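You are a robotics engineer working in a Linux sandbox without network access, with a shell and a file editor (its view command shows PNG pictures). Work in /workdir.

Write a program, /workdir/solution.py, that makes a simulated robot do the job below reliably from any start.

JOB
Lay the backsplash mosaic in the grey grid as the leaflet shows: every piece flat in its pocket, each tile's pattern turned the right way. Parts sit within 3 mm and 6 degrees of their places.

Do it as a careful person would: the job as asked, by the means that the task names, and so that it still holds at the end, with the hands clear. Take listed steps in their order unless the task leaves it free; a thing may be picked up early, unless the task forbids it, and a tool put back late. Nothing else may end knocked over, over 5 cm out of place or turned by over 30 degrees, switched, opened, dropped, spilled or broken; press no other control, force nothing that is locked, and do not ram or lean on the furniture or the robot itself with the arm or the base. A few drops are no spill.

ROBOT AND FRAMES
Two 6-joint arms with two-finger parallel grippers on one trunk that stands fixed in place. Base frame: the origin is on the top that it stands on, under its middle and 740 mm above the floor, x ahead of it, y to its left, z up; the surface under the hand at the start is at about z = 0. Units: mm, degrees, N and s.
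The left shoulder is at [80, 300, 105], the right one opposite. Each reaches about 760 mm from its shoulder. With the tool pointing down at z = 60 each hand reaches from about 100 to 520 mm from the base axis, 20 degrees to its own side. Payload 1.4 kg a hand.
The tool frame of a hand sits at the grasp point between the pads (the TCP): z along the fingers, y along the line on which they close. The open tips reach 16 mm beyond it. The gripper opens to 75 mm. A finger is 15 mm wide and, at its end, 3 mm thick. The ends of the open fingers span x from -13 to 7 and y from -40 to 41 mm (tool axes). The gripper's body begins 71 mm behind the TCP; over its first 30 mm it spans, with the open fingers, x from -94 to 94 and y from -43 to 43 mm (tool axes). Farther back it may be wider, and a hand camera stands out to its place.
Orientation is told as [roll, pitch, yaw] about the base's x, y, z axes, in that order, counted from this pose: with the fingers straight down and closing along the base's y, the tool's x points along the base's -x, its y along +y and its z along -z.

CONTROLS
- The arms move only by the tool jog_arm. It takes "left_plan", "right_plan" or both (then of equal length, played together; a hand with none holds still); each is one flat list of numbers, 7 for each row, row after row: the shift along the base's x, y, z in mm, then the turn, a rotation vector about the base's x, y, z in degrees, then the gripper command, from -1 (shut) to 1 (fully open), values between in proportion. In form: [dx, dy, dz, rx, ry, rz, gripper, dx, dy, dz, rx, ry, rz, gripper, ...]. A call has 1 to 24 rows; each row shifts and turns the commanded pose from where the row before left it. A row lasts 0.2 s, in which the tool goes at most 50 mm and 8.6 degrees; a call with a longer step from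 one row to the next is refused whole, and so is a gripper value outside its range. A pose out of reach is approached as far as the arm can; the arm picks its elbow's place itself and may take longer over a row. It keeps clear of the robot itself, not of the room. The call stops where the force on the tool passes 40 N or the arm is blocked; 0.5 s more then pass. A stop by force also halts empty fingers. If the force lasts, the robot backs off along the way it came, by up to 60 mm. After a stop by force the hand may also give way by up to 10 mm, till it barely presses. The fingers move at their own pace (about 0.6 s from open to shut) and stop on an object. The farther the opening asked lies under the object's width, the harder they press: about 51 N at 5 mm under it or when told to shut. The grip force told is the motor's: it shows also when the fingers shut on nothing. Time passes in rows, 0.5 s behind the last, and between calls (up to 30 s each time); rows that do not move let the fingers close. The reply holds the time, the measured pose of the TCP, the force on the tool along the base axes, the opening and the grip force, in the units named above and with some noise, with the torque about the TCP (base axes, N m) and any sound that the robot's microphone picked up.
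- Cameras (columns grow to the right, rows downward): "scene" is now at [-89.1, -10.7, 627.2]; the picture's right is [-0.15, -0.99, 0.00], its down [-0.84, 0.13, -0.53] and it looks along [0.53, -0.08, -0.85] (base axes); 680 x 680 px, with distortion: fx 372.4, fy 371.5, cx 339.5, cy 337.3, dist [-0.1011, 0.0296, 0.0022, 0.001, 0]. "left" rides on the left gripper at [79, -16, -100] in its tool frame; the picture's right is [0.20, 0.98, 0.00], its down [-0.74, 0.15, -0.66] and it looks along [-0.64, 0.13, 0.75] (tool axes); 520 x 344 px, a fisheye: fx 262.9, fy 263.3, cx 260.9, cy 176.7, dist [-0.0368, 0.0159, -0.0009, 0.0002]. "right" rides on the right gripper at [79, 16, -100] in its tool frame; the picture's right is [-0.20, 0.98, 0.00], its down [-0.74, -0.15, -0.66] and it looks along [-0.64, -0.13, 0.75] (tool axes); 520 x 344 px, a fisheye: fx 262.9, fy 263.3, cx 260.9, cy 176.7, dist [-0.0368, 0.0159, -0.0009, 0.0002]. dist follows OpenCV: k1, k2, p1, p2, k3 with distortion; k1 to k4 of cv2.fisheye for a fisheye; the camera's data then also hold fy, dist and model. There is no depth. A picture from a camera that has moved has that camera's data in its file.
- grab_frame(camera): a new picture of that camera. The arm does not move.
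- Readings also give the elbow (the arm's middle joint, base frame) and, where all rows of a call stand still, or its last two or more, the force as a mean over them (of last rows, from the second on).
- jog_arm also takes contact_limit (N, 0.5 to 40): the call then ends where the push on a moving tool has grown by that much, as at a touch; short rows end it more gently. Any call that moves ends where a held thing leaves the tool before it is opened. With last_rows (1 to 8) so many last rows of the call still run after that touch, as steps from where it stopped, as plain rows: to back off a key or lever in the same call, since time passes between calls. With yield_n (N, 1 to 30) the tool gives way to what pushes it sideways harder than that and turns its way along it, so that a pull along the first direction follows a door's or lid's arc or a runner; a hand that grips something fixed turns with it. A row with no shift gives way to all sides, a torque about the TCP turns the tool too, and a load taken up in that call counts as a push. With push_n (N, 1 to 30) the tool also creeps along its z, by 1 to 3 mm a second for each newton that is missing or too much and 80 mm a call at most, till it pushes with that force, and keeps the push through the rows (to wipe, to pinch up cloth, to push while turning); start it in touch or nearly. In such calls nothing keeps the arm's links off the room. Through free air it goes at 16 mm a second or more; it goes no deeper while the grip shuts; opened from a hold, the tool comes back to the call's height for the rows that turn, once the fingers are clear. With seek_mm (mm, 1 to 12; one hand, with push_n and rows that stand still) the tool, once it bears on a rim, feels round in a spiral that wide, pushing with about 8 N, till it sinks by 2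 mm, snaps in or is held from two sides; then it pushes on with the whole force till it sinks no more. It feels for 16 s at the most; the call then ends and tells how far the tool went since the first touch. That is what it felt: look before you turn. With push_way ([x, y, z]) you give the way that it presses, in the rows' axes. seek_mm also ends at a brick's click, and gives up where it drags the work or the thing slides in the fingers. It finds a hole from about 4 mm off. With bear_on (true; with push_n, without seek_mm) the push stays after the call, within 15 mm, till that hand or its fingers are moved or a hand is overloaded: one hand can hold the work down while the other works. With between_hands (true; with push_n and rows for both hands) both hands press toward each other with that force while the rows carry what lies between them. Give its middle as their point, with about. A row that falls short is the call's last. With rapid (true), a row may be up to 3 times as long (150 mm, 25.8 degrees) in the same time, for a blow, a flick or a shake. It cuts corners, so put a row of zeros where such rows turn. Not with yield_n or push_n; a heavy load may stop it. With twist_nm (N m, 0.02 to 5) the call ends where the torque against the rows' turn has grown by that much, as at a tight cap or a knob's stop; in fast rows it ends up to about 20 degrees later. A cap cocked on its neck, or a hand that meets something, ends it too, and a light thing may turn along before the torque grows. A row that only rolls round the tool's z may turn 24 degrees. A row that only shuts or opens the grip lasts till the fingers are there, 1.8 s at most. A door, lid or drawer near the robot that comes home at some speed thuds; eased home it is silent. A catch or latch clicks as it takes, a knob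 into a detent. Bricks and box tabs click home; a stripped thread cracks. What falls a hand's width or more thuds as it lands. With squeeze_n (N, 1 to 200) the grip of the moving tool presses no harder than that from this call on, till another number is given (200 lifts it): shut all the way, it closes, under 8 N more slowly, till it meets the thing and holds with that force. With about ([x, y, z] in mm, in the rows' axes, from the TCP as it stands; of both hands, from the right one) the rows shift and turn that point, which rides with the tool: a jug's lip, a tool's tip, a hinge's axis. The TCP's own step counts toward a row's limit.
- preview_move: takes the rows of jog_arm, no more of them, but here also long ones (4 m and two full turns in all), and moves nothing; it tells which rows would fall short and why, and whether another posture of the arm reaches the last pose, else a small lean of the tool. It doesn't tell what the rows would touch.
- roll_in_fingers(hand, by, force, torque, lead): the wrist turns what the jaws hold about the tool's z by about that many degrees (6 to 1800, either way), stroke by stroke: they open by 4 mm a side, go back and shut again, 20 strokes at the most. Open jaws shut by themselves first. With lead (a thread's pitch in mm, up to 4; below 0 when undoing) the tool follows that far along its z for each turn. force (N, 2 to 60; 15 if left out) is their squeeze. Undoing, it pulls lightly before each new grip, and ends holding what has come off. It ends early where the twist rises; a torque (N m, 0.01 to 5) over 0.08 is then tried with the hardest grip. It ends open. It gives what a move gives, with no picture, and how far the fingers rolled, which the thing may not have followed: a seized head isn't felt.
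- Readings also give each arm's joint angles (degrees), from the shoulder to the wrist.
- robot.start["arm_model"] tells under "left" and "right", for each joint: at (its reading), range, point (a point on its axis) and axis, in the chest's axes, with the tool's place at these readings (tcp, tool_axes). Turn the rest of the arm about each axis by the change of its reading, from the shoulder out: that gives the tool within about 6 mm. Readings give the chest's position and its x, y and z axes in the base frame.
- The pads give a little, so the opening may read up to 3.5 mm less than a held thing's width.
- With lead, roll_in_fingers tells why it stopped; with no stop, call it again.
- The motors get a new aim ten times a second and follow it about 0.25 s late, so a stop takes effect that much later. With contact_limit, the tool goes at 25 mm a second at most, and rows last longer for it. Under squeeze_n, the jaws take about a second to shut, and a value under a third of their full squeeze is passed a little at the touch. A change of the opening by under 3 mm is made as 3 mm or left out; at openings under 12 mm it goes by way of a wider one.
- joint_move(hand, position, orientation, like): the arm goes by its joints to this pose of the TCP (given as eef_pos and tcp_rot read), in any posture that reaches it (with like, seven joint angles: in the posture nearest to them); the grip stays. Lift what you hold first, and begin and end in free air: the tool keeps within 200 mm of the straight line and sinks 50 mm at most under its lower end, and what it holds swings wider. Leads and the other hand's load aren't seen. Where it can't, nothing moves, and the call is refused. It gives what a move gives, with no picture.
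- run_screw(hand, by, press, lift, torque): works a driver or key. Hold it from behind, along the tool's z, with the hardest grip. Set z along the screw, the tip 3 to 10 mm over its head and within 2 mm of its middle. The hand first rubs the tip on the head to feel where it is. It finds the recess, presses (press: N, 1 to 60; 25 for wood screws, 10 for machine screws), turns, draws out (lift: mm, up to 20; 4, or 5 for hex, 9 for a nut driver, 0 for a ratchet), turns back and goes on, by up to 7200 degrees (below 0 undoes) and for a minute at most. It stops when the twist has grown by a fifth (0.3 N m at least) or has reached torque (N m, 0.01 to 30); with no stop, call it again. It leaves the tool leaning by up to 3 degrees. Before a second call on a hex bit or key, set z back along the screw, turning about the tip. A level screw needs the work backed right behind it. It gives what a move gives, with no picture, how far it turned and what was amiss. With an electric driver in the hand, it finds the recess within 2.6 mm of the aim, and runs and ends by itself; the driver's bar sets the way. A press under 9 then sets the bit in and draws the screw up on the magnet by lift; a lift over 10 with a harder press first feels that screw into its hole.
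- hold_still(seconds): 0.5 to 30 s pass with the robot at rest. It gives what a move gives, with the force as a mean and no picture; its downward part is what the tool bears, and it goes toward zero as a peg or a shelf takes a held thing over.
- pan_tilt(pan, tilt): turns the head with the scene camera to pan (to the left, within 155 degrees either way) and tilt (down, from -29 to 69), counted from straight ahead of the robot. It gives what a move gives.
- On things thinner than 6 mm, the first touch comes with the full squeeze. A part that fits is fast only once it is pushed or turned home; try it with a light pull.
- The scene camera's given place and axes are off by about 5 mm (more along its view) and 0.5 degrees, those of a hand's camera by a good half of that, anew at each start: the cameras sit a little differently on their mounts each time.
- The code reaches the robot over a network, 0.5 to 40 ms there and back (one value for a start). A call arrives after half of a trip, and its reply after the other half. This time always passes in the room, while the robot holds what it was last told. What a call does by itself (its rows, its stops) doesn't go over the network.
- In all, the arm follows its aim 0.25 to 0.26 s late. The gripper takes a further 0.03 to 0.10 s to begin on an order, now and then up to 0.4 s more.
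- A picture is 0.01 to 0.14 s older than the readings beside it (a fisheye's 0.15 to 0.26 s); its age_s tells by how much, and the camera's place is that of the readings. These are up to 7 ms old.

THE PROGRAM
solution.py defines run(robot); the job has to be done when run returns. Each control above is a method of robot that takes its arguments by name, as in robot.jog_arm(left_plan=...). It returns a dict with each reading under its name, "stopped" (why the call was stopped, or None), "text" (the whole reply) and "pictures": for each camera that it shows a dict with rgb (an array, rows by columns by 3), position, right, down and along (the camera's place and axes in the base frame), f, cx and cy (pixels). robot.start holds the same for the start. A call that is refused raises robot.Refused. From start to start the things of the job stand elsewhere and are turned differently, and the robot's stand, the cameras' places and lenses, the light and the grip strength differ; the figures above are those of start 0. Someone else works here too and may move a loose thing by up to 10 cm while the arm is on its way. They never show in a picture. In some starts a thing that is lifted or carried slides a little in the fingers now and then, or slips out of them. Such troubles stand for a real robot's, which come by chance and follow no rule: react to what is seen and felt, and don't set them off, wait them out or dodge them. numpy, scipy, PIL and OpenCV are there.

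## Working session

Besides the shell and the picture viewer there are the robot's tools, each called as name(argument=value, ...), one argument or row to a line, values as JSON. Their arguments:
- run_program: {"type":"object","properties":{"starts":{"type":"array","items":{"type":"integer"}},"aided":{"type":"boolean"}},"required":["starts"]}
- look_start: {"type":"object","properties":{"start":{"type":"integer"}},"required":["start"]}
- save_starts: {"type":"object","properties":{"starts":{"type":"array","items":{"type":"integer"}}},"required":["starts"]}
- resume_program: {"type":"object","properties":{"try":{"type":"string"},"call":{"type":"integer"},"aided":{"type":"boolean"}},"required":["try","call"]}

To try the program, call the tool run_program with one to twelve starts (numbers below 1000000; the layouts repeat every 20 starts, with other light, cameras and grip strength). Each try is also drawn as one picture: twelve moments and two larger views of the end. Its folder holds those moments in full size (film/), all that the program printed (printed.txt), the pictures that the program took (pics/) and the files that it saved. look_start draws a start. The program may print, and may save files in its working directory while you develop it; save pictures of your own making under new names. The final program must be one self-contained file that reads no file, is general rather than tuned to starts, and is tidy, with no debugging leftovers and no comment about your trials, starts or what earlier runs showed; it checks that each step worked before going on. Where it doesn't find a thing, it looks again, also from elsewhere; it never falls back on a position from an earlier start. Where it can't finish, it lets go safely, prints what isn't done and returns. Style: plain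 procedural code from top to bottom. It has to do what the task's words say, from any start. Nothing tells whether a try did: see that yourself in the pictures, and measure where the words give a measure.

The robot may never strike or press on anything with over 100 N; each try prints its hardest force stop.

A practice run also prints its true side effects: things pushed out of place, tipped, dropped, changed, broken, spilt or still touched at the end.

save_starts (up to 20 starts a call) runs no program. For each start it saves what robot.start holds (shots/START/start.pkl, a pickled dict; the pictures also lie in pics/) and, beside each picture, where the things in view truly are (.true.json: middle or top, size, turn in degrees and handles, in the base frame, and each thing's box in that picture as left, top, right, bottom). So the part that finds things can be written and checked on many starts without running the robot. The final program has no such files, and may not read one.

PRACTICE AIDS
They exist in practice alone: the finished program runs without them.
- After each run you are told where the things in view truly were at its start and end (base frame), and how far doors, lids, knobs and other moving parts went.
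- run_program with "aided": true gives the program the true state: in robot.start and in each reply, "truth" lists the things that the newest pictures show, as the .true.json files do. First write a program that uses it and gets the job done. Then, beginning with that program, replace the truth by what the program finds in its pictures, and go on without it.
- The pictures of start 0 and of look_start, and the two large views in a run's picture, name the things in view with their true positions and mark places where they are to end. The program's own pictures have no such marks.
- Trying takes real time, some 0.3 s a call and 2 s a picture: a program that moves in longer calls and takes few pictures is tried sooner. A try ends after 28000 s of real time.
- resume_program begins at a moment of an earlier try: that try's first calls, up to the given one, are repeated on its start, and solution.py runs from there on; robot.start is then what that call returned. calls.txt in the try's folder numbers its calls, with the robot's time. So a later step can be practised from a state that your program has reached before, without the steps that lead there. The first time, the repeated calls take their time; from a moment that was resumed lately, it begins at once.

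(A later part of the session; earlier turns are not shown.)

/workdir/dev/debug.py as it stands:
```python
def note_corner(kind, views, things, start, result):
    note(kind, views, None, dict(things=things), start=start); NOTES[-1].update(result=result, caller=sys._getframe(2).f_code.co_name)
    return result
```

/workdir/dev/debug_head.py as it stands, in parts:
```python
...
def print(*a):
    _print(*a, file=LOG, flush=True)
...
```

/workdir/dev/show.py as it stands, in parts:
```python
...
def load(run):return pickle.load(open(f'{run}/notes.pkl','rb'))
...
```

```bash
cd /workdir; sed -n 1,370p src/d_job.py
```

```text
# ---------------------------------------------------------------- finding the things

def pieces(job):
    return job['things'][2:]


def upright(kind):
    return 'corner' if kind in CORNERS else kind


def loose(job, kind=None):
    return [piece for piece in pieces(job) if not piece['pocket'] and kind in (None, upright(piece['kind']))]


def others(job, piece):
    return [thing for thing in job['things'] if thing is not piece]


def missing(job, kind):
    return sum(p['kind'] == kind for p in job['pockets']) - sum(upright(p['kind']) == kind for p in pieces(job))


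def give_up_on(job, piece):
    """Forget a piece that isn't where it seemed to be, and distrust that place."""
    job['doubts'].append((upright(piece['kind']), piece['pose'][:2, 3]))
    job['things'] = others(job, piece)


def overlap(a, b):
    """The larger of the shares by which two pieces cover each other, seen from above."""
    def covered(one, other):
        points = apply(inverse(other['pose']) @ one['pose'], footprint(one['kind']))
        return np.mean((np.abs(points[:, :2]) < np.array(SIZE[other['kind']][:2]) / 2 + 3).all(1))

    return max(covered(a, b), covered(b, a))


def in_grid(job, piece):
    points = apply(inverse(job['things'][0]['pose']) @ piece['pose'], footprint(piece['kind']))
    return (np.abs(points[:, :2]) < GRID_OUTSIDE).all(1).any()


def ready_arms(job):
    return [arm for arm in job['arms'] if arm['ready']]


def head_views(job):
    """Pictures of the head's camera: first as it stood at the start, then turned to either side."""
    make_room(job, None)
    pan, tilt = job['robot'].start['head pan, tilt']
    for turn in (0, -25, 25):
        job['robot'].pan_tilt(pan=pan + turn, tilt=tilt)
        job['robot'].hold_still(seconds=0.5)
        view = take_picture(job, 'scene')
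        if job['things']:
            fit = align_things([view], job['things'], landmarks(job), view['pose'][:3, 3],
                               spread(6, 6, 6, 0.6, 0.6, 0.6), (8, 5, 3, 2))
            note('head', view, fit, job)  # DEBUG
            if fit and fit['share'] > 0.6:
                view['pose'] = inverse(fit['motion']) @ view['pose']
        yield view


def hand_views(job):
    """Pictures of the hands' cameras from all over the board."""
    for arm in ready_arms(job):
        make_room(job, arm)
        rise(job, arm, 120)
        for x, y in ((-90, 450), (90, 450), (90, 250), (-90, 250), (-90, 50), (90, 50)):
            place = apply(job['things'][0]['pose'], (x, y * arm['side'], 120 - FLOOR))
            poses = [pointing_down(place, yaw, -20) for yaw in range(-90, 91, 30)]
            pose = min(poses, key=lambda pose: strain(job, arm, pose, OPEN))
            if strain(job, arm, pose, OPEN) < 12 and move(job, arm, pose, OPEN, 2):
                yield look(job, arm)


def find_grid(job):
    """Find the grid and the leaflet that leans behind it."""
    for view in head_views(job):
        for score, pose in search(view, 'grid', np.array([300, 0, FLOOR]), 300)[:1]:
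            fit = align_things([view], [dict(kind='grid', pose=pose)], [0], pose[:3, 3],
                               spread(8, 8, 8, 0.3, 0.3, 3), (5, 3, 2, 2))
            if score < 0.6 or not fit or fit['share'] < 0.6:
                continue
            # The camera's place is least sure along its view; the grid's known height settles it.
            seen, along = fit['motion'] @ pose, view['pose'][:3, 2]
            grid = level_pose(seen[:3, 3] + along * (FLOOR - seen[2, 3]) / along[2], yaw_of(seen))
            view['pose'], leaflets = grid @ inverse(seen) @ view['pose'], []
            for y in range(-120, 121, 40):
                foot = grid @ pose_of((BOARD_OUTSIDE[0] + 15, y, -FLOOR), (0, -LEAFLET_TILT, 0))
                guess = foot @ pose_of((LEAFLET[0], 0, 0))
                fit = align_things([view], [dict(kind='leaflet', pose=guess)], [0], guess[:3, 3],
                                   spread(20, 30, 0.1, 0.1, 0.1, 2), (14, 8, 4, 3, 2))
                leaflets += [(fit['share'], fit['motion'] @ guess)] if fit else []
            share, leaflet = max(leaflets, key=lambda match: match[0], default=(0, None))
            print('grid', grid[:3, 3], yaw_of(grid), 'leaflet', share, apply(inverse(grid) @ leaflet, (-150, 0, 0)))  # DEBUG
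            if share > 0.3:
                job['things'] = [dict(kind='grid', pose=grid), dict(kind='leaflet', pose=leaflet)]
                return True
    return False


def collect(job, view):
    """Add those of the missing pieces that show in this picture."""
    grid, leaflet = job['things'][:2]
    eye, found = view['pose'][:3, 3], []
    for kind in (kind for kind in SIZE if missing(job, kind)):
        top = (BOARD if kind == 'corner' else STAND) + SIZE[kind][2] - FLOOR
        for centre in ((x, y, top) for x in (-150, 30, 210) for y in range(-450, 451, 180)):
            for score, pose in search(view, kind, apply(grid['pose'], centre), 92):
                place = apply(inverse(grid['pose']), pose[:3, 3])
                doubts = sum(k == kind and np.linalg.norm(p - pose[:2, 3]) < 20 for k, p in job['doubts'])
                doubts += trace(eye, unit(pose[None, :3, 3] - eye), [leaflet])[0][0] == 0
                doubts += np.max(np.abs(place[:2]) - BOARD_OUTSIDE) > 40
                if kind == 'corner' and np.max(np.abs(place[:2]) - BOARD_OUTSIDE) > 2:
                    pose[:3, 3] += (pose[:3, 3] - eye) * BOARD / (eye[2] - pose[2, 3])
                found.append((score - 0.1 * doubts, dict(kind=kind, pose=pose, pocket=None, tried=[], examined=False)))
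    for score, piece in sorted(found, key=lambda match: -match[0]):
        clash = any(overlap(piece, p) > (0.3 if not p['pocket'] or COLOUR[p['kind']] == COLOUR[piece['kind']] else 0.9)
                    for p in pieces(job))
        if score > 0.55 and missing(job, piece['kind']) and not clash:
            job['things'].append(piece)
            print('  survey', piece['kind'], round(score, 2), piece['pose'][:2, 3].round(), round(yaw_of(piece['pose'])))  # DEBUG


def survey(job, kinds):
    """Look for the missing pieces of these kinds: with the head's camera, then with those of the hands."""
    for views in (head_views, hand_views):
        for view in views(job):
            collect(job, view)
            if not any(missing(job, kind) for kind in kinds):
                return


def refine(views, things, kind, pose, covariance, reaches=()):
    """Align a piece among these things from this pose on. Gives its pose and the share of its edges that were found."""
    if kind in CORNERS:
        return note_corner(kind, views, things, pose, align_corner(views, things, kind, pose, covariance))  # DEBUG
        return align_corner(views, things, kind, pose, covariance)
    fit = align_things(views, things + [dict(kind=kind, pose=pose)], [len(things)], pose[:3, 3], covariance, reaches)
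    note(kind, views, fit, dict(things=things), start=pose)  # DEBUG
    return (fit['motion'] @ pose, fit['share']) if fit else (pose, 0)


def put_on_ground(view, things, kind, pose, height):
    """A piece's distance is the least sure part of its pose: if it lies about level on something, that settles it.

    In doubt, it is still at the height at which it was last seen.
    """
    eye, choices = view['pose'][:3, 3], []
    for level in (0, BOARD, FLOOR, STAND):
        lift = level + SIZE[kind][2] - pose[2, 3]
        flat = level_pose(pose[:3, 3] + (pose[:3, 3] - eye) * lift / (pose[2, 3] - eye[2]), yaw_of(pose))
        under = np.median(heights_under(apply(flat, footprint(kind)), things))
        if abs(under - (BOARD if level == STAND else level)) < 1:
            choices.append((abs(lift) + 0.4 * abs(flat[2, 3] - height), abs(lift), level, flat))
    _, lift, _, flat = min(choices, default=(0, np.inf, 0, None))
    if lift > (3 if kind in TILES else 7) or tilt_of(pose) > (3 if kind in TILES else 6):
        return pose, 0
    return refine([view], things, kind, flat, spread(2, 2, 0.7 if kind in TILES else 0.2, 0.3, 0.3, 2), (3, 2, 2))


def candidates_in(job, view, piece):
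    """The likeliest level poses of a piece in a picture of the hand, at or near where it was last seen."""
    kind, place = piece['kind'], piece['pose'][:3, 3]
    twins = [p for p in others(job, piece) if COLOUR[p['kind']] == COLOUR[kind]]
    matches = [(score - 0.001 * np.linalg.norm(pose[:3, 3] - place), pose) for score, pose in search(view, kind, place, 115)
               if all(overlap(dict(piece, pose=pose), twin) < 0.7 for twin in twins)]
    return sorted(matches, key=lambda match: -match[0])[:3]


def mistaken(job, views, piece):
    """Whether the pictures show that what was taken for a strip of one length is something else."""
    if piece['kind'] not in STRIPS or in_grid(job, piece):
        return False
    print('   faults', [strip_faults(view, piece['kind'], piece['pose']) for view in views])  # DEBUG
    return np.mean([strip_faults(view, piece['kind'], piece['pose']) >= 1 for view in views]) > 0.5


def locate(job, view, piece):
    """Find a piece that lies level in a picture of the hand."""
    kind, things = piece['kind'], others(job, piece)
    for score, guess in candidates_in(job, view, piece):
        free, free_share = refine([view], things, kind, guess, spread(6, 6, 6, 1.5, 1.5, 8), (10, 6, 4, 3, 2, 2))
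        pose, share = put_on_ground(view, things, kind, free, piece['pose'][2, 3])
        print('   locate', kind, round(score, 2), round(free_share, 2), difference(free, piece['pose']), free[2, 3].round(1), round(share, 2), pose[2, 3].round(1))  # DEBUG
        if (score > 0.4 and share > max(0.6, free_share - 0.15) and score + share > 1.25
                and not mistaken(job, [view], dict(piece, pose=pose))):
            piece['pose'] = turned_towards(pose, piece['pose'], SYMMETRY[kind])
            return True
    return False


def look_round(job, arm, place, count):
    """Pictures of a place from up to so many sides."""
    here, stations = tool_pose(arm), []
    for turn in (0, 50, -50, 100, -100, 150, -150):
        yaw = np.degrees(np.arctan2(-here[0, 1], here[1, 1])) + turn
        poses = [(back / 10 + abs(lean) / 10, pointing_down(np.r_[place[0] - back, place[1], max(66, place[2] + 34)], yaw, lean))
                 for back in (0, 40) for lean in (0, -15, 15, -30, 30) if len(stations) < count]
        cost, pose = min(((cost + strain(job, arm, pose, OPEN), pose) for cost, pose in poses
                          if intrusion(job, pose, OPEN) < -8), key=lambda option: option[0], default=(np.inf, None))
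        stations += [(turn, pose)] if cost < 18 else []
    if stations:
        make_room(job, arm)
        rise(job, arm, 64)
    return [look(job, arm) for _, pose in sorted(stations) if move(job, arm, pose, OPEN, 2)]


def corner_fits(views, things, pose):
    """Fits of a corner piece that stands or lies on its side, level or tilted. The unlikelier ones are marked down."""
    ground = np.median(heights_under(apply(pose, footprint('corner')), things))
    for kind, turn in (('corner', 0), ('toppled', 0), ('toppled', 90)):
        doubt = 0.1 * (kind == 'toppled' and ground > 0)
        flat = level_pose(np.r_[pose[:2, 3], ground + SIZE[kind][2]], yaw_of(pose) + turn)
        flat, share = refine(views, things, kind, flat, spread(3.5, 3.5, 0.3 if ground == FLOOR else 1.5, 0.1, 0.1, 12))
        yield share - doubt, kind, flat
        for guess in (flat, pose @ level_pose((0, 0, 0), turn)):
            tilted, share = refine(views, things, kind, guess, spread(2.5, 2.5, 2.5, 13, 13, 6))
            yield share - doubt - (0.06 if ground > BOARD else 0.15), kind, tilted


def best_fit(views, things, kind, pose):
    """Fit a piece that may lie anyhow near this pose. Gives the share of its edges that were found, its kind and pose."""
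    if kind in CORNERS:
        return max(corner_fits(views, things, pose), key=lambda fit: fit[0])
    changes, fits = np.diag([4, 4, 7, 14, 14, 6]), []
    for change in np.vstack([np.zeros(6), changes, -changes]):
        guess = pose @ pose_of(change[:3], change[3:])
        fitted, share = refine(views, things, kind, guess, spread(4, 4, 4, 7, 7, 6), (7, 5, 3, 2, 2))
        fits.append((share, kind, fitted))
        if share > 0.85:
            break
    return max(fits, key=lambda fit: fit[0])


def sightings(job, views, piece):
    """Likely poses of a piece, best first. Where two pictures show it, the lines of sight tell its height."""
    seen = [(score, pose, view['pose'][:3, 3]) for view in views for score, pose in candidates_in(job, view, piece)[:2]]
    found = [(score, pose) for score, pose, _ in seen if score > 0.4]
    for (score, pose, eye), (other_score, other, other_eye) in combinations(sorted(seen, key=lambda s: -s[0]), 2):
        rays = np.c_[pose[:3, 3] - eye, other_eye - other[:3, 3]]
        lengths = np.linalg.lstsq(rays, other_eye - eye, rcond=None)[0]
        place, gap = eye + lengths[0] * rays[:, 0], other_eye - eye - rays @ lengths
        if np.linalg.norm(gap) < 5 and 5 < place[2] < 65:
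            found.append((score + 0.4 * other_score, level_pose(place + gap / 2, yaw_of(pose))))
    poses = []
    for _, pose in sorted(found, key=lambda match: -match[0]):
        if all(np.abs(difference(pose, turned_towards(p, pose, SYMMETRY[piece['kind']]))).max() > 5 for p in poses):
            poses.append(pose)
    return poses[:4]


def examine(job, piece):
    """Look at a piece from several sides and find how it lies. It is forgotten if it isn't found there or nearby."""
    things = others(job, piece)
    for arm in sorted(ready_arms(job), key=lambda arm: np.linalg.norm((tool_pose(arm) - piece['pose'])[:3, 3])):
        for _ in range(2):
            views = look_round(job, arm, piece['pose'][:3, 3], 5 if piece['kind'] in CORNERS else 3)
            if len(views) < 2:
                break
            share, kind, pose = best_fit(views, things, piece['kind'], piece['pose'])
            good = 1.1 if kind in CORNERS else 0.75
            for guess in sightings(job, views, piece) if share < good else ():
                if share < good:
                    fit = best_fit(views, things, piece['kind'], guess)
                    share, kind, pose = fit if fit[0] > share + 0.03 else (share, kind, pose)
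            moved = np.linalg.norm((pose - piece['pose'])[:2, 3])
            print('   examine', kind, round(share, 2), difference(pose, piece['pose']), pose[:3, 3], round(tilt_of(pose), 1), [v['number'] for v in views], [v['located'] for v in views])  # DEBUG
            piece.update(kind=kind, pose=pose, examined=True)
            if moved < 30:
                if share > 0.6 and not mistaken(job, views, piece):
                    return True
                break
    give_up_on(job, piece)
    return False


# ---------------------------------------------------------------- choosing piece, arm and grip

def wide(kind):
    """The opening at which the fingers leave a piece in full view."""
    return 62 if kind in CORNERS else OPEN


def grip_of(kind, yaw, lean):
    """The tool's pose in a piece's frame. The tips take only its top, and a strip so that an end lies under the camera."""
    depth = (4.0 if kind in TILES else 7.5) - 3.2 * abs(np.sin(np.radians(lean)))
    along = 60 - SIZE[kind][0] / 2 if kind in STRIPS else 0
    return pointing_down(apply(level_pose((0, 0, -depth), yaw), (along, 0, 0)), yaw, lean) @ pose_of(-np.array(TIP))


def tool_on(piece, grip):
    """The tool's pose for a grip. It doesn't follow the sideways tilt of a narrow piece, which the pads will right."""
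    tool = piece['pose'] @ grip
    roll = 0 if piece['kind'] in TILES else np.degrees(np.arcsin(tool[2, 1]))
    return motion_about(apply(tool, TIP), np.r_[0, 0, 0, roll * unit(np.cross((0, 0, 1), tool[:3, 1]))]) @ tool


def finger_room(tool, least, most, things):
    """The least height of the fingers above these things while they move between two openings."""
    points = [(x, side * (gap / 2 + out), z) for side in (-1, 1) for gap in np.linspace(least, most, 4)
              for back, thick, z in ((-8, 4.5, 16), (-15, 6, 6)) for x in np.linspace(back, 7, 5) for out in (1, thick)]
    points = apply(tool, points)
    return np.min(points[:, 2] - heights_under(points, things))


def approach(job, piece, grip):
    """How the fingers get at a piece between its neighbours: the cost, the opening and the tool's pose."""
    width, things, tool = SIZE[piece['kind']][1], others(job, piece), tool_on(piece, grip)
    options = []
    for air in (14, 8, 4):
        lift = max(0, 0.5 - finger_room(tool, width, width + air + 2, things))
        cost = 0.5 * (14 - air) + 2 * lift if lift < (1.5 if piece['kind'] in TILES else 4.6) else np.inf
        options.append((cost, width + air, raised(tool, lift)))
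    return min(options, key=lambda option: option[0])


def release_height(job, piece, tool):
    """How far above this pose the tool has to stay for its fingers to open clear of the neighbours."""
    width = SIZE[piece['kind']][1]
    return max(0, 1 - finger_room(tool, width, width + 8, others(job, piece)))


def grip_costs(job, thing, picking):
    """The cost of each grip (arm, lean, yaw) on a loose piece, or on one at the place where it is let go."""
    kind, costs = thing['kind'], {}
    for yaw, lean in product((0, 90, 180, 270), (0, -7, 7, -14, 14, -22, 22, -30, 30)):
        if SYMMETRY[kind] == 180 and yaw % 180:
            continue
        grip = grip_of(kind, yaw, lean)
        extra, _, tool = approach(job, thing, grip)
        if not picking:
            tool = thing['pose'] @ grip
            extra = 0.3 * release_height(job, thing, tool)
        for arm in ready_arms(job):
            cost = extra + (lean / 10) ** 2
            for height, gap in ((0, SIZE[kind][1] + 14), (14, wide(kind)), (HOVER, wide(kind))):
                cost += 0.7 * strain(job, arm, raised(tool, height), gap) if cost < np.inf else 0
            if cost < np.inf:
                costs[arm['name'], lean, yaw] = cost
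    return costs


def make_plan(job, cost, piece, key, **goal):
    """A plan to take a piece with a grip (arm, lean, yaw). What has been tried before is less promising."""
    name, lean, yaw = key
    return dict(goal, cost=cost + 3 * len(piece['tried']) + 6 * piece['tried'].count((name, yaw)), piece=piece,
                tag=(name, lean, yaw, round(float(cost), 1)),  # DEBUG
                key=(name, yaw), grip=grip_of(piece['kind'], yaw, lean),
                arm=next(arm for arm in job['arms'] if arm['name'] == name))


def direct_plans(job, pocket):
    """Ways to fill a pocket, best first, with the piece that suits it when all of its kind are shared out."""
    kind = pocket['kind']
    candidates = [piece for piece in loose(job) if piece['kind'] == kind]
    pockets = [pocket] + [p for p in job['pockets'] if p['kind'] == kind and not p['piece'] and p is not pocket]
    picks = [grip_costs(job, piece, True) for piece in candidates]
    drops = [grip_costs(job, p, False) for p in pockets]

    def pairings(pick, drop):
        return [(a + b, key, end[2] - key[2]) for (key, a), (end, b) in product(pick.items(), drop.items())
                if key[:2] == end[:2] and (end[2] - key[2]) % SYMMETRY[kind] == 0]

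    table = [[pairings(pick, drop) for pick in picks] for drop in drops]
    costs = np.array([[min(min(ways)[0], 200) if ways else 300 for ways in row] for row in table])
    plans = []
    for index, piece in enumerate(candidates):
        rest = np.delete(costs[1:], index, axis=1)
```

```bash
cd /workdir; sed -n 370,700p src/d_job.py
```

```text
        rest = np.delete(costs[1:], index, axis=1)
        for cost, key, turn in table[0][index]:
            target = pocket['pose'] @ level_pose((0, 0, 0), turn)
            plans.append(make_plan(job, cost + rest[linear_sum_assignment(rest)].sum(), piece, key,
                                   target=target, end=target @ grip_of(kind, key[2], key[1])))
    return sorted(plans, key=lambda plan: plan['cost'])


def relay_plans(job, piece):
    """Ways to set a piece down where one of its size has lain, best first.

    A toppled piece is taken with the hand leaning one way and let go with it leaning the other, so that it tips upright.
    """
    kind, picks, plans = upright(piece['kind']), grip_costs(job, piece, True), []
    spots = [dict(kind=kind, pose=spot['pose']) for spot in job['spots'] if SIZE[spot['kind']] == SIZE[kind]]
    spots = [spot for spot in spots if not any(overlap(spot, p) for p in others(job, piece)[2:])]
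    for spot in sorted(spots, key=lambda spot: np.linalg.norm((spot['pose'] - piece['pose'])[:2, 3]))[:4]:
        for (key, a), ((name, lean, yaw), b) in product(picks.items(), grip_costs(job, spot, False).items()):
            if key[0] == name and (key[1] == lean if kind == piece['kind'] else abs(key[1] - lean) == 60):
                plans.append(make_plan(job, a + b, piece, key, target=None, spot=spot['pose'],
                                       end=spot['pose'] @ grip_of(kind, yaw, lean)))
    return sorted(plans, key=lambda plan: plan['cost'])


def allowed(job, plan):
    """Ask the robot whether it can stand at the plan's poses without meeting itself."""
    arm = plan['arm']
    make_room(job, arm)
    for pose in (approach(job, plan['piece'], plan['grip'])[2], plan['end']):
        above, down = solve(arm, raised(pose, HOVER)), solve(arm, pose)
        keys = list(np.linspace(arm['aim'], above, 13)[1:]) + [down]
        try:
            text = job['robot'].preview_move(**rows_through(arm, keys)[0])['text']
        except job['robot'].Refused:
            return False
        if 'fall short' in text:
            print('   preview', plan['tag'], text[:200])  # DEBUG
            return False
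    return True


def choose_plan(job, pocket):
    """The best thing to do next for a pocket, or None. Pieces that lie in the grid or on others are taken first."""
    def in_the_way(piece):
        return in_grid(job, piece) or any(overlap(piece, p) > 0.1 for p in loose(job) if p is not piece)

    candidates = [piece for piece in loose(job) if overlap(piece, pocket) > 0.1]
    candidates = candidates or list(filter(in_the_way, loose(job, pocket['kind']))) or loose(job, pocket['kind'])
    plans = [plan for plan in direct_plans(job, pocket) if any(plan['piece'] is piece for piece in candidates)]
    for piece in [None] + candidates:
        for plan in (relay_plans(job, piece) if piece else plans)[:20]:
            if allowed(job, plan):
                return plan
    return None


# ---------------------------------------------------------------- handling a piece

def holds(arm, piece):
    return -3.8 < arm['gap'] - SIZE[piece['kind']][1] < 1


def standing_on(piece, tool, level):
    """This pose of the tool, raised or lowered so that its load comes down to this level."""
    return raised(tool, level - apply(tool @ inverse(piece['grip']), corners_of(piece['kind']))[:, 2].min())


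def vantage(job, arm, kind, tool, height):
    """A pose above a grip from which the camera, which sits off to one side, sees both sides of the piece alike."""
    aside, half = arm['mount'][1, 3], SIZE[kind][1] / 2 - 8
    pose = raised(tool, height) @ pose_of((0, np.clip(aside, -half, half) - aside, 0))
    return pose if strain(job, arm, pose, wide(kind)) < strain(job, arm, raised(tool, height), wide(kind)) + 6 else raised(tool, height)


def pick(job, arm, piece, grip):
    """Take a piece and lift it. False if it wasn't where it was thought to be, or didn't come along."""
    kind, was, things = piece['kind'], piece['pose'], others(job, piece)
    tool = tool_on(piece, grip)
    rise(job, arm, CARRY + 25)
    anchor(job, arm)
    if not move(job, arm, vantage(job, arm, kind, tool, max(HOVER, CARRY + 30 - tool[2, 3])), wide(kind), 1):
        return False
    if not piece['examined'] and not locate(job, look(job, arm), piece):
        return False
    change = difference(piece['pose'], was)
    cost, _, tool = approach(job, piece, grip)
    if np.linalg.norm(change[:2]) > 25 or abs(change[5]) > 25 or cost + strain(job, arm, tool, SIZE[kind][1] + 14) == np.inf:
        return False
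    height = 14 + max(0, -finger_room(tool, SIZE[kind][1], wide(kind) + 24, things) - 9)
    if not move(job, arm, vantage(job, arm, kind, tool, height), rest=2):
        return False
    doubt = 0.3 if piece['examined'] and in_grid(job, piece) else 1
    pose, share = refine([look(job, arm)], things, kind, piece['pose'], doubt ** 2 * spread(2, 2, 1 if kind in TILES else 0.2, 0.5, 0.5, 2), (6 * doubt + 0.5, 3, 2, 2))
    print('   close', round(share, 2), difference(pose, piece['pose']), pose[:3, 3], round(tilt_of(pose), 1))  # DEBUG
    if share < 0.5:
        return False
    piece['pose'] = pose
    cost, opening, tool = approach(job, piece, grip)
    if cost == np.inf or not (move(job, arm, raised(tool, 13), opening) and settle(job, arm, tool, 0.6)):
        return False
    set_fingers(job, arm, 0)
    if not holds(arm, piece):
        print('   empty', arm['gap'])  # DEBUG
        set_fingers(job, arm, opening)
        return False
    if not piece['tried'] and not piece['examined']:
        job['spots'].append(dict(kind=kind, pose=level_pose(pose[:3, 3], yaw_of(pose))))
    # The pads centre and square the piece; along them it stays as it lay.
    off = difference(inverse(tool_pose(arm)) @ pose, inverse(grip))
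    in_hand = motion_about(inverse(grip)[:3, 3], off * (1, 0, 1, 0, 1, 0)) @ inverse(grip)
    arm['held'], piece['grip'], piece['taken'], piece['source'] = piece, inverse(in_hand), inverse(in_hand), pose
    return move(job, arm, standing_on(piece, tool_pose(arm), max(CARRY, pose[2, 3] + 3)))


def see_in_hand(job, arm, view, anew=False):
    """Measure how the held piece sits between the fingers. False if it is gone or can't be made out.

    Anew, it is also looked for where it would be after sliding.
    """
    piece, tool = arm['held'], tool_pose(arm)
    if not holds(arm, piece):
        return False
    axes, was = np.kron(np.eye(2), tool[:3, :3]), inverse(piece['taken'])

    def fit(slide, sigmas, reaches):
        guess = tool @ motion_about(np.array(TIP), np.array([slide[0], 0, slide[1], 0, slide[2], 0])) @ was
        return refine([view], others(job, piece), piece['kind'], guess, axes @ sigmas @ axes.T, reaches)

    depth = (1.2 if anew else 0.6) if piece['kind'] in TILES else 0.2
    pose, share = fit((0, 0, 0), spread(1.5, 0.3, depth, 0.5, 1, 0.3), (6, 4, 2, 2))
    print('   hand', anew, round(share, 2), difference(inverse(tool) @ pose, was), 'gap', arm['gap'])  # DEBUG
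    if anew and share < 0.75 and piece['kind'] not in CORNERS:
        fits = [fit(slide, spread(3, 0.3, 2, 0.5, 6, 0.3), (8, 6, 4, 2, 2)) for slide in product((0, -6, 6), (0, 4), (0, -12, 12))]
        pose, share = max(fits + [(pose, share + 0.15)], key=lambda fitted: fitted[1])
        print('   slid?', round(share, 2), difference(inverse(tool) @ pose, was))  # DEBUG
    # A share of nought means that no edge stands out against this background, which tells nothing new.
    if share > 0.55:
        piece['pose'], piece['grip'] = pose, inverse(pose) @ tool
        piece['taken'] = piece['grip'] if anew else piece['taken']
    return share > 0.55 or share == 0


def miss_of(kind, pose, target):
    """How far a piece's lower corners lie from their places in the pocket: along it, across it and above it."""
    return apply(inverse(target) @ turned_towards(pose, target, SYMMETRY[kind]), corners_of(kind)) - corners_of(kind)


def play_used(kind, pose, target):
    """The share of the pocket's play that a piece at this pose takes up."""
    play = (1.4, 1.4) if kind in TILES else (1.4, 2.2) if kind in STRIPS else (2.2, 2.2)
    return np.max(np.abs(miss_of(kind, pose, target)[:, :2]) / play)


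def lower(job, arm, target):
    """Bring the held piece down to just over its pocket, steering by the camera. False if that couldn't be done."""
    piece = arm['held']
    kind = piece['kind']
    if not (move(job, arm, raised(target @ piece['grip'], max(15, SIZE[kind][2] + 2)), rest=2) and see_in_hand(job, arm, look(job, arm))):
        return False
    for attempt in range(6):
        height = max(5, release_height(job, piece, target @ piece['grip']))
        if not settle(job, arm, raised(target @ piece['grip'], height), 0.45 if kind in TILES else 0.55):
            return False
        view = look(job, arm)
        if not (see_in_hand(job, arm, view) and view['located']):
            return False
        miss = miss_of(kind, piece['pose'], target); print('   servo', miss[:, :2].mean(0), np.abs(miss[:, :2]).max(0), miss[:, 2], round(height, 1))  # DEBUG
        if play_used(kind, piece['pose'], target) < 0.5 + 0.07 * attempt:
            return True
        # Down here, between its neighbours, a piece has no room for a large correction.
        if np.abs(miss_of(kind, piece['pose'], target)[:, :2]).max() > 3:
            return False
    return False


def let_go(job, arm, air):
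    piece, arm['held'] = arm['held'], None
    set_fingers(job, arm, SIZE[piece['kind']][1] + air)


def place(job, arm, target):
    """Carry the held piece over its pocket, lower it and let go. False if that couldn't be done."""
    piece = arm['held']
    true_target, target = target, target @ pose_of(OFFSETS.pop(0)) if OFFSETS else target  # DEBUG
    for attempt in range(3):
        rise(job, arm, standing_on(piece, tool_pose(arm), CARRY)[2, 3])
        if attempt:
            anchor(job, arm)
        if not (holds(arm, piece) and move(job, arm, standing_on(piece, target @ piece['grip'], CARRY), rest=2)):
            return False
        seen = see_in_hand(job, arm, look(job, arm), True)
        if seen and strain(job, arm, target @ piece['grip'], arm['gap']) < np.inf and lower(job, arm, target):
            let_go(job, arm, 4)
            piece['pose'] = target
            piece['pose'] = true_target  # DEBUG
            return True
    return False


def set_down(job, arm, tool, spot):
    """Set the held piece down with this pose of the tool, on the ground that a piece at the spot stands on."""
    piece = arm['held']
    ground = apply(spot, corners_of(upright(piece['kind'])))[:, 2].min()
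    for pose, level in ((tool_pose(arm), CARRY), (tool, CARRY), (tool, ground + 8), (tool, ground + 1)):
        if not (holds(arm, piece) and move(job, arm, standing_on(piece, pose, level), rest=1)):
            break
    if holds(arm, piece):
        let_go(job, arm, 8)
        piece.update(kind=upright(piece['kind']), pose=spot @ level_pose((0, 0, 0), yaw_of(inverse(spot) @ piece['pose'])))


def carry_out(job, plan):
    """Move a piece as planned. However that goes, the hand ends empty, and the piece's pose is the best guess."""
    arm, piece = plan['arm'], plan['piece']
    picked = pick(job, arm, piece, plan['grip'])
    picked = picked and drop_test(job, arm, plan)  # DEBUG
    if picked and plan['target'] is None:
        set_down(job, arm, plan['end'], plan['spot'])
    elif picked:
        place(job, arm, plan['target'])
    if arm['held'] and holds(arm, piece):
        print('   PUT BACK')  # DEBUG
        set_down(job, arm, piece['source'] @ piece['grip'], piece['source'])
    if arm['held']:
        print('   FALLEN', piece['pose'][:3, 3], arm['gap'])  # DEBUG
        arm['held'] = None
        piece['pose'] = level_pose(np.r_[piece['pose'][:2, 3], STAND + SIZE[piece['kind']][2]], yaw_of(piece['pose']))
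    piece['tried'].append(plan['key'])


def lies_in(piece, pocket):
    """Whether a piece lies flat in a pocket, turned the right way."""
    kind = pocket['kind']
    miss = miss_of(kind, piece['pose'], pocket['pose']); print('   SEAT', piece['kind'], round(play_used(kind, piece['pose'], pocket['pose']), 2), miss[:, :2].mean(0), miss[:, 2])  # DEBUG
    return (piece['kind'] == kind and play_used(kind, piece['pose'], pocket['pose']) < 1.6
            and np.abs(miss_of(kind, piece['pose'], pocket['pose'])[:, 2]).max() < 1.8)


def rub_home(job, plan, radius):
    """Press the fingertips on a tile that rides on a rib, and slide it in circles until it drops in."""
    arm, grip, target = plan['arm'], plan['grip'], plan['target']
    touch = target @ pose_of(-apply(grip, TIP) * (0, 0, 1) + (0, 0, 6.5 * np.hypot(grip[2, 0], grip[2, 1]))) @ grip
    off = (plan['piece']['pose'] - target)[:3, 3]
    make_room(job, arm)
    if not (move(job, arm, raised(touch, 30), 22) and move(job, arm, raised(pose_of(off) @ touch, 7), rest=2)):
        return
    first = np.arctan2(-off[1], -off[0])
    shifts = [off + (0, 0, 2), off, off - (0, 0, 2), (0, 0, off[2] - 2)]
    shifts += [(size * np.cos(first + angle), size * np.sin(first + angle), z) for angle, size, z in zip(
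        np.linspace(0, 4 * np.pi, 17), radius * np.minimum(np.linspace(2, 0, 17), 1), np.linspace(off[2] - 2, -1.5, 17))]
    aims = [solve(arm, pose_of(shift) @ touch, arm['q']) for shift in shifts]
    if all(aim is not None for aim in aims):
        jog(job, arm, [aim + 0.5 * arm['bias'] for aim in aims], 1)
        print('   rubbed', difference(tool_pose(arm), touch), arm['force'])  # DEBUG


def fill(job, pocket):
    """One attempt to fill a pocket."""
    kind = pocket['kind']
    if missing(job, kind):
        survey(job, [kind])
    plan = choose_plan(job, pocket)
    if plan:
        print(pocket['name'], plan['tag'], 'relay' * (plan['target'] is None), plan['piece']['pose'][:2, 3].round(), 't', job['time'], '#', job['shots'])  # DEBUG
        carry_out(job, plan)
        pocket['plan'] = pocket['plan'] if plan['target'] is None else plan
    else:
        print('NO PLAN', pocket['name'])  # DEBUG
    for piece in [plan['piece']] if plan else loose(job, kind):
        for radius in (5, 6.5, 8, None):
            if not examine(job, piece):
                break
            if lies_in(piece, pocket):
                flat = level_pose(np.r_[piece['pose'][:2, 3], pocket['pose'][2, 3]], yaw_of(piece['pose']))
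                piece['pose'], piece['pocket'], pocket['piece'] = flat, pocket, piece
                return
            if not (radius and kind in TILES and pocket['plan'] and play_used(kind, piece['pose'], pocket['pose']) < 6):
                break
            rub_home(job, dict(pocket['plan'], piece=piece), radius)


def verify(job):
    """Look the mosaic over, and strike off the pieces that don't lie in their pockets after all."""
    views = [look(job, arm) for arm in ready_arms(job) for _ in tour(job, arm, 3)]
    for pocket in (pocket for pocket in job['pockets'] if pocket['piece']):
        piece = pocket['piece']
        pose, share = refine(views, others(job, piece), piece['kind'], piece['pose'], spread(2, 2, 2, 3, 3, 3), (4, 3, 2, 2))
        print('verify', pocket['name'], round(share, 2))  # DEBUG
        if share < 0.7 or not lies_in(dict(piece, pose=pose), pocket):
            piece['pocket'] = pocket['piece'] = None
            if examine(job, piece) and lies_in(piece, pocket):
                piece['pocket'], pocket['piece'] = pocket, piece


def run(robot):
    job = dict(robot=robot, arms=[make_arm(robot.start, name) for name in ('left', 'right')],
               things=[], doubts=[], spots=[])
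    begin_notes(job)  # DEBUG
    if not find_grid(job):
        print('Not done: the grid was not found.')
        return
    grid = job['things'][0]['pose']
    job['pockets'] = [dict(kind=kind, name=f'{kind} piece at ({x}, {y})', piece=None, plan=None,
                           pose=grid @ level_pose((x, y, SIZE[kind][2]), yaw))
                      for step in STEPS for kind, x, y, yaw in step]
    survey(job, SIZE)
    setup_test(job)  # DEBUG
    for arm in job['arms']:
        arm['ready'] = calibrate(job, arm) or calibrate(job, arm)
    for _ in range(2):
        for pocket in job['pockets']:
            if SKIP([p is pocket for p in job['pockets']].index(True)): continue  # DEBUG
            for _ in range(7):
                if _ >= ATTEMPTS: break  # DEBUG
                if not pocket['piece']:
                    fill(job, pocket)
        verify(job)
        if all(pocket['piece'] for pocket in job['pockets']):
            break
        if all(p['piece'] or SKIP(i) for i, p in enumerate(job['pockets'])): break  # DEBUG
    make_room(job, None)
    for pocket in job['pockets']:
        if not pocket['piece']:
            print(f"Not done: the {pocket['name']} of the grid isn't laid.")
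```

```bash
cd /workdir; cat dev/debug.py >> dev/debug_head.py; rm dev/debug.py; grep -n -v "settle" runs/014_start31/log.txt | grep -n -A60 -m1 "corner piece at (-88, -114)" | cut -c1-230 | head -90
```

```text
469:598:corner piece at (-88, -114) ('right', 7, 0, 8.8) [411.  30.] t 1416.2 # 205 offset None
470-599:     #206 grid (0.89, 498) [ 0.77 -0.36  0.05 -0.03 -0.1  -0.12]
471-600:   locate corner 0.8 0.98 [-0.53 -1.86  2.29  0.1   0.38 74.37] 33.3 0.93 31.0
472-601:     #207 grid (0.89, 417) [-0.17  0.68 -0.63  0.09  0.05  0.03]
473-602:     #208 grid (0.92, 557) [ 0.9  -0.26  0.34  0.02  0.01  0.01]
474-603:     #209 grid (0.8, 93) [-0.3  -0.28 -0.07  0.    0.03 -0.02]
475-604:   examine corner 0.79 [-0.82  0.88  0.71  0.45 -0.76  2.58] [409.9   28.54  31.72] 0.9 [207, 208, 209] [True, True, True]
476-605:corner piece at (-88, -114) ('right', -14, 90, 17.1) [410.  29.] t 1439.6 # 209 offset None
477-606:     #210 grid (0.88, 228) [ 0.56 -0.33 -0.19  0.03  0.02  0.07]
478-607:   close 0.94 [ 0.06 -0.02  0.01  0.1   0.03 -1.67] [409.97  28.52  31.73] 0.9
479-609:     #211 grid (0.94, 585) [ 0.37 -0.08 -0.11 -0.   -0.04  0.02]
480-610:   hand True 0.84 [ 0.95 -0.05 -0.    0.04 -0.32 -0.01] gap 14.9
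481-611:     #212 grid (0.94, 621) [ 0.69 -0.5   0.02 -0.01 -0.13 -0.21]
482-612:   hand False 0.8 [ 0.07  0.   -0.    0.01 -0.12 -0.01] gap 14.9
483-614:     #213 grid (0.92, 539) [ 0.14 -0.26 -0.17 -0.   -0.1  -0.08]
484-615:   hand False 1.0 [ 0.01  0.   -0.    0.01 -0.14 -0.01] gap 14.9
485-616:   servo [-0.68 -0.17] [0.7  0.19] [4.78 4.71 4.77 4.7 ] 5.4
486-617:   STOP None ["right hand out of reach, approached as far as the arm can: row 21 (row 21: the arm would meet the robot's body; short by 0.0 mm and 4.0 degrees)"] [  1.45   0.94  -0.53  -0.05  -2.23 -13.52] [ 185.41 -272.66
487-618:   STOP None ["right hand out of reach, approached as far as the arm can: row 1 (row 1: the arm would meet the robot's body; short by 3.0 mm and 3.0 degrees)"] [ 19.63  18.29  -6.78   8.94   6.02 -41.11] [ 185.1  -273.06  
488-619:     #214 grid (0.93, 1169) [-0.08 -0.25  0.25  0.15 -0.03  0.02]
489-620:     #215 grid (0.97, 859) [-0.03 -0.48 -0.03  0.11  0.07  0.06]
490-621:     #216 grid (0.87, 439) [ 0.4  -0.1  -0.42 -0.03  0.03  0.  ]
491-622:  ROUND placed [214, 215, 216] None [ 188.55 -273.73]
492-623:corner piece at (88, 114) ('right', 0, 0, 11.5) [366. -47.] t 1478.4 # 216 offset [2.88 1.21 0.  ]
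493-624:     #217 grid (0.83, 489) [ 0.13  0.46 -0.4  -0.06 -0.04  0.02]
494-625:   close 0.89 [ 0.02  0.48  0.    0.01  0.   -0.02] [366.04 -46.39  35.  ] 0.0
495-628:     #218 grid (0.81, 482) [ 0.14 -0.18 -0.4  -0.06  0.03  0.08]
496-629:   hand True 0.52 [-0.9  -0.   -0.02  0.01 -0.2  -0.01] gap 15.5
497-630:     #219 grid (0.85, 456) [ 0.02 -0.12 -0.18 -0.04  0.06 -0.01]
498-631:   hand True 0.65 [-0.85 -0.   -0.02  0.02 -0.18 -0.01] gap 15.5
499-632:     #220 grid (0.81, 495) [ 0.61  0.48  0.2   0.   -0.01  0.05]
500-633:   hand False 0.61 [ 0.03 -0.   -0.    0.02 -0.14 -0.01] gap 15.5
501-637:     #221 grid (0.82, 488) [ 0.19 -0.17 -0.19 -0.06 -0.01  0.  ]
502-638:   hand False 0.89 [ 0.07 -0.   -0.    0.02 -0.17 -0.01] gap 15.5
503-639:   servo [ 0.11 -0.56] [0.12 0.56] [4.68 4.66 4.7  4.68] 5
504-640:     #222 grid (0.94, 1125) [ 0.23 -0.38 -0.3   0.04  0.1   0.04]
505-641:     #223 grid (0.87, 710) [ 0.2   0.07 -0.53 -0.01  0.07  0.12]
506-642:     #224 grid (0.91, 288) [ 0.58  0.19 -0.68  0.02  0.04 -0.12]
507-643:     #225 grid (0.86, 725) [ 1.66  0.75 -0.21  0.11 -0.07 -0.06]
508-644:     #226 grid (0.94, 993) [-0.3   0.35 -0.45  0.09  0.11  0.22]
509-645:  ROUND placed [222, 223, 224, 225, 226] None [366.02 -46.87]
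510-646:corner piece at (88, -114) ('right', 0, 90, 10.4) [ 365. -275.] t 1534.7 # 226 offset [ 0.76 -2.71  0.  ]
511-647:     #227 grid (0.87, 505) [ 0.54  0.63 -0.17  0.05  0.07 -0.08]
512-648:   close 0.88 [ 0.72 -0.28  0.   -0.   -0.   -0.02] [ 365.27 -275.15   35.  ] 0.0
513-650:     #228 grid (0.86, 606) [ 0.6  -0.14  0.33  0.03  0.06 -0.01]
514-651:   hand True 0.9 [ 0.   -0.01 -0.    0.02 -0.01 -0.01] gap 15.2
515-652:     #229 grid (0.86, 563) [ 0.22  0.33 -0.46 -0.02  0.07 -0.04]
516-653:   hand False 0.92 [-0.01 -0.02 -0.    0.02  0.04 -0.01] gap 15.2
517-655:     #230 grid (0.87, 597) [-0.08 -0.1   0.15 -0.05  0.07  0.13]
518-656:   hand True 0.83 [-0.01  0.01 -0.    0.01 -0.02 -0.01] gap 15.2
519-657:     #231 grid (0.88, 583) [ 0.73  0.1   0.18 -0.01  0.05  0.03]
520-658:   hand False 0.81 [ 0.03 -0.    0.    0.01  0.06 -0.  ] gap 15.2
521-660:     #232 grid (0.85, 580) [-0.23  0.2  -0.06  0.02  0.09 -0.05]
522-661:   hand True 0.87 [-0.01  0.   -0.    0.01 -0.05 -0.01] gap 15.2
523-662:     #233 grid (0.87, 578) [ 0.34  0.21  0.02 -0.06  0.05  0.11]
524-663:   hand False 0.84 [ 0.03 -0.01  0.    0.02  0.03 -0.01] gap 15.2
525-666:     #234 grid (0.88, 527) [-0.02  0.04  0.05  0.02  0.06 -0.06]
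526-667:   hand False 0.86 [-0.09  0.   -0.    0.01 -0.05 -0.01] gap 15.2
527-668:   servo [0.16 0.75] [0.21 0.8 ] [5.59 5.65 5.55 5.62] 5
528-669:     #235 grid (0.9, 817) [ 0.65 -0.58  0.09 -0.04 -0.12  0.28]
529-670:     #236 grid (0.94, 1096) [ 0.24 -0.11  0.06 -0.05 -0.06  0.05]
```

```bash
cd /workdir; python3 - <<'E'
import json,glob
for s in (0,3,2):
    for f in glob.glob(f'shots/{s}/**/*.true.json',recursive=True):
        d=json.load(open(f))
        L=d if isinstance(d,list) else d.get('things',d)
        print(s,f,len(L))
        for t in L:
            if 'corner' in str(t.get('name','')): print('   ',t)
E
cat dev/lib.py; cat dev/t7b.py; cat dev/brief.sh
```

```text
0 shots/0/pics/000_scene.true.json 16
0 shots/0/pics/000_right.true.json 16
0 shots/0/pics/000_left.true.json 16
3 shots/3/pics/000_scene.true.json 16
3 shots/3/pics/000_right.true.json 16
3 shots/3/pics/000_left.true.json 16
2 shots/2/pics/000_scene.true.json 16
2 shots/2/pics/000_right.true.json 16
2 shots/2/pics/000_left.true.json 16
import glob,pickle,time,sys
def note(*a,**k):pass
note_corner=lambda *a:a[-1]
note_jog=note_settle=begin_notes=note;OFFSETS=[];DROPS=[];SKIP=lambda i:False
_src=''.join(open(f).read() for f in sorted(glob.glob('/workdir/src/[a-y]_*.py')))
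exec(compile(_src,'/tmp/all.py','exec'));open('/tmp/all.py','w').write(_src)
np.set_printoptions(precision=2,suppress=True,linewidth=170)
def overlay(view,fits,sc=2):
    im=cv2.resize(view['rgb'],None,fx=sc,fy=sc,interpolation=cv2.INTER_CUBIC)
    for f in fits:
        if not f:continue
        e=f['edges']
        for uv,n,o,r,st in zip(e['pixels'],e['normal'],e['offset'],e['rest'],e['strength']):
            q=(uv+n*(o-r)+0.5)*sc-0.5
            cv2.circle(im,tuple(np.round(q*16).astype(int).tolist()),14,(0,255,0) if abs(r)<0.5 and st>0 else (255,255,0) if abs(r)<1 and st>0 else (255,0,0),-1,cv2.LINE_AA,4)
    return im
import sys;sys.path.insert(0,'dev')
from t6 import *
for s in map(int,sys.argv[1:]):
    job=setup(s);out=[];G=job['things'][0]['pose']
    for i,p in enumerate(job['pockets']):
        if not loose(job,p['kind']):out.append('none');continue
        pl=direct_plans(job,p)
        if not pl:out.append('NOPLAN '+p['kind']+str([apply(inverse(G),x['pose'][:3,3])[:2].round() for x in loose(job,p['kind'])]));continue
        pl=pl[0];pc=pl['piece'];t=pc['pose']@pl['grip'];k=pc['kind']
        w=[max(intrusion(job,raised(T,h),g) for h,g in((0,30),(14,wide(k)),(45,wide(k)))) for T in(t,pl['end'])]
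        if i>11 or max(w)>-5:out.append('%s%d:%.0f(%.0f,%.0f)'%(pl['tag'][0][0],pl['tag'][1],pl['tag'][3],max(w[0],-20),max(w[1],-20)))
        pc['pose']=pl['target'];pc['pocket']=p;p['piece']=pc
    print(s,' '.join(out).replace('-20','.'),flush=True)
#!/bin/bash
# brief.sh run [from-pattern] [n]
grep -v "settle\|  #[0-9]\|survey" $1/log.txt | sed -n "/${2:-grid}/,\$p" | sed 's/np.float64//g; s/  */ /g; s/True/T/g; s/False/F/g' | cut -c1-${4:-150} | head -${3:-80}
```

```bash
cd /workdir; grep -n "STOP\|PUT BACK\|preview\|piece at\|ROUND" runs/014_start31/log.txt | sed 's/  */ /g; s/right hand out of reach, approached as far as the arm can: //' | sed -n '/corner piece at (-88, -114)/,$p' | cut -c1-260 | head -50; cat dev/t6.py
```

```text
598:corner piece at (-88, -114) ('right', 7, 0, 8.8) [411. 30.] t 1416.2 # 205 offset None
605:corner piece at (-88, -114) ('right', -14, 90, 17.1) [410. 29.] t 1439.6 # 209 offset None
617: STOP None ["row 21 (row 21: the arm would meet the robot's body; short by 0.0 mm and 4.0 degrees)"] [ 1.45 0.94 -0.53 -0.05 -2.23 -13.52] [ 185.41 -272.66 64.69] 74.9 [-0.6, -0.7, -1.3]
618: STOP None ["row 1 (row 1: the arm would meet the robot's body; short by 3.0 mm and 3.0 degrees)"] [ 19.63 18.29 -6.78 8.94 6.02 -41.11] [ 185.1 -273.06 64.81] 74.9 [-0.3, -0.7, 0.2]
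622: ROUND placed [214, 215, 216] None [ 188.55 -273.73]
623:corner piece at (88, 114) ('right', 0, 0, 11.5) [366. -47.] t 1478.4 # 216 offset [2.88 1.21 0. ]
645: ROUND placed [222, 223, 224, 225, 226] None [366.02 -46.87]
646:corner piece at (88, -114) ('right', 0, 90, 10.4) [ 365. -275.] t 1534.7 # 226 offset [ 0.76 -2.71 0. ]
674: ROUND placed [235, 236, 237, 238, 239] None [ 364.55 -274.86]
675:corner piece at (-88, 114) ('right', 0, 90, 10.5) [190. -46.] t 1593.0 # 239 offset [ 0.61 -2.63 0. ]
703: ROUND placed [248, 249, 250, 251, 252] None [190.02 -45.74]
704:corner piece at (-88, -114) ('right', 7, 180, 15.3) [ 189. -274.] t 1655.2 # 252 offset [0.68 3.17 0. ]
728: PUT BACK
731: STOP None ["row 4 (row 4: the arm would meet the robot's body; short by 1.0 mm and 5.0 degrees)"] [-8.34 1.1 -0.93 -0.73 0. 26.35] [ 185.94 -274.75 65.76] 74.9 [0.2, -0.4, 0.4]
732: STOP None ["row 1 (row 1: the arm would meet the robot's body; short by 2.0 mm and 3.0 degrees)"] [-19.42 -2.67 1.38 1.06 0.01 63.32] [ 185.86 -274.58 65.85] 74.9 [0.5, 0.1, -0.8]
733: STOP None ["row 1 (row 1: the arm would meet the robot's body; short by 3.0 mm and 3.0 degrees)"] [-23.11 -5.89 3.18 2.51 -0.21 79.22] [ 185.88 -274.57 65.84] 74.9 [0.2, 0.8, -0.3]
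734: ROUND placed [261, 262] None [ 189.72 -273.74]
735:corner piece at (88, 114) ('right', 0, 0, 11.5) [366. -47.] t 1709.3 # 262 offset [-0.59 -2.61 0. ]
761: ROUND placed [267, 268, 269, 270, 271] None [366.02 -46.87]
762:corner piece at (88, -114) ('right', 0, 90, 10.4) [ 365. -275.] t 1767.2 # 271 offset [3.15 2.53 0. ]
784: ROUND placed [276, 277, 278, 279, 280] None [ 364.55 -274.86]
785:corner piece at (-88, 114) ('right', 0, 90, 10.5) [190. -46.] t 1817.7 # 280 offset [ 0.15 -3.22 0. ]
795: PUT BACK
801: ROUND placed [285, 286, 287, 288, 289] None [189.51 -44.77]
802:corner piece at (-88, -114) ('right', 7, 180, 14.6) [ 190. -274.] t 1869.3 # 289 offset [ 0.6 -2.55 0. ]
812: PUT BACK
815: STOP None ["row 10 (row 10: the arm would meet the robot's body; short by 0.0 mm and 4.0 degrees)"] [-10.33 1.12 -0.92 -0.59 -0.13 31.68] [ 185.85 -274.32 65.68] 74.9 [-1.5, -0.5, -0.8]
816: STOP None ["row 1 (row 1: the arm would meet the robot's body; short by 1.0 mm and 3.0 degrees)"] [-22.69 -4.86 2.59 2.21 -0.21 78.01] [ 185.87 -273.98 65.65] 74.9 [-1.2, -0.5, -0.3]
817: STOP None ["row 1 (row 1: the arm would meet the robot's body; short by 2.0 mm and 3.0 degrees)"] [-22.97 -5.26 2.86 2.46 -0.37 78.86] [ 185.97 -273.98 65.65] 74.9 [-1.3, 0.0, -0.9]
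818: ROUND placed [294, 295] None [ 189.78 -273.74]
819:corner piece at (88, 114) ('right', 0, 0, 11.5) [366. -47.] t 1906.6 # 295 offset [-2.83 2.21 0. ]
826: ROUND placed [297, 298, 299, 300] None [366.02 -46.87]
827:corner piece at (88, -114) ('right', 0, 90, 10.4) [ 365. -275.] t 1927.1 # 300 offset [-0.05 2.32 0. ]
845: ROUND placed [305, 306, 307, 308, 309] None [ 364.55 -274.86]
846:corner piece at (-88, 114) ('right', 0, 90, 10.5) [190. -45.] t 1969.9 # 309 offset [1.99 3.09 0. ]
857: PUT BACK
863: ROUND placed [314, 315, 316, 317, 318] None [188.95 -44.54]
864:corner piece at (-88, -114) ('right', 7, 180, 14.3) [ 190. -274.] t 2022.0 # 318 offset [-1.14 -2.73 0. ]
876: PUT BACK
879: STOP None ["row 3 (row 3: the arm would meet the robot's body; short by 0.0 mm and 3.0 degrees)"] [-13.76 0.06 -0.02 -0.09 0.08 41.12] [ 186.82 -272.31 66.34] 74.9 [-0.7, 0.2, -0.9]
880: STOP None ["row 1 (row 1: the arm would meet the robot's body; short by 2.0 mm and 3.0 degrees)"] [-28.74 9.72 -2.51 5.17 -8.89 55.32] [ 186.73 -272.19 66.34] 74.9 [-0.8, 0.3, -0.3]
881: STOP None ["row 1 (row 1: the arm would meet the robot's body; short by 2.0 mm and 3.0 degrees)"] [-34.03 -1.42 3.38 3.97 -9.03 76.83] [ 186.73 -272.19 66.44] 74.9 [0.0, 0.8, 0.1]
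882: ROUND placed [323, 324] None [ 189.35 -273.74]
883:corner piece at (88, 114) ('right', 0, 0, 11.5) [366. -47.] t 2066.8 # 324 offset [0.95 2.64 0. ]
891: ROUND placed [326, 327, 328, 329, 330] None [366.02 -46.87]
892:corner piece at (88, -114) ('right', 0, 90, 10.4) [ 365. -275.] t 2095.5 # 330 offset [2.6 2.51 0. ]
909: ROUND placed [335, 336, 337, 338, 339] None [ 364.55 -274.86]
import sys;sys.path.insert(0,'dev')
import lib
from lib import *
import builtins
def setup(s,quiet=True):
    st=pickle.load(open(f'shots/{s}/start.pkl','rb'))
    job=dict(arms=[make_arm(st,n) for n in('left','right')],things=[],doubts=[],spots=[])
    def hv(job):
        view=view_of(st['pictures']['scene'])
        if job['things']:
            fit = align_things([view], job['things'], landmarks(job), view['pose'][:3, 3],spread(6, 6, 6, 0.6, 0.6, 0.6), (8, 5, 3, 2));view['pose'] = inverse(fit['motion']) @ view['pose']
        yield view
    lib.head_views=hv
    if quiet:lib.print=lambda *a:0
    assert find_grid(job);grid=job['things'][0]['pose']
    job['pockets']=[dict(kind=kind,name=f'{kind} piece at ({x}, {y})',piece=None,pose=grid@level_pose((x,y,SIZE[kind][2]),yaw)) for step in STEPS for kind,x,y,yaw in step]
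    collect(job,next(hv(job)))
    for a in job['arms']:a['ready']=True
    return job
if __name__=='__main__':
  for s in map(int,sys.argv[1:]):
    t=time.time();job=setup(s);t1=time.time();out=[];G=job['things'][0]['pose']
    for p in job['pockets']:
        if not loose(job,p['kind']):out.append('none');continue
        pl=direct_plans(job,p)
        if not pl:out.append('NOPLAN '+p['kind']+str([apply(inverse(G),x['pose'][:3,3])[:2].round() for x in loose(job,p['kind'])]));continue
        pl=pl[0];out.append('%s%d:%.0f'%(pl['tag'][0][0],pl['tag'][1],pl['tag'][3]));pc=pl['piece'];pc['pose']=pl['target'];pc['pocket']=p;p['piece']=pc
    print(s,round(t1-t),round(time.time()-t1),' '.join(out))
```

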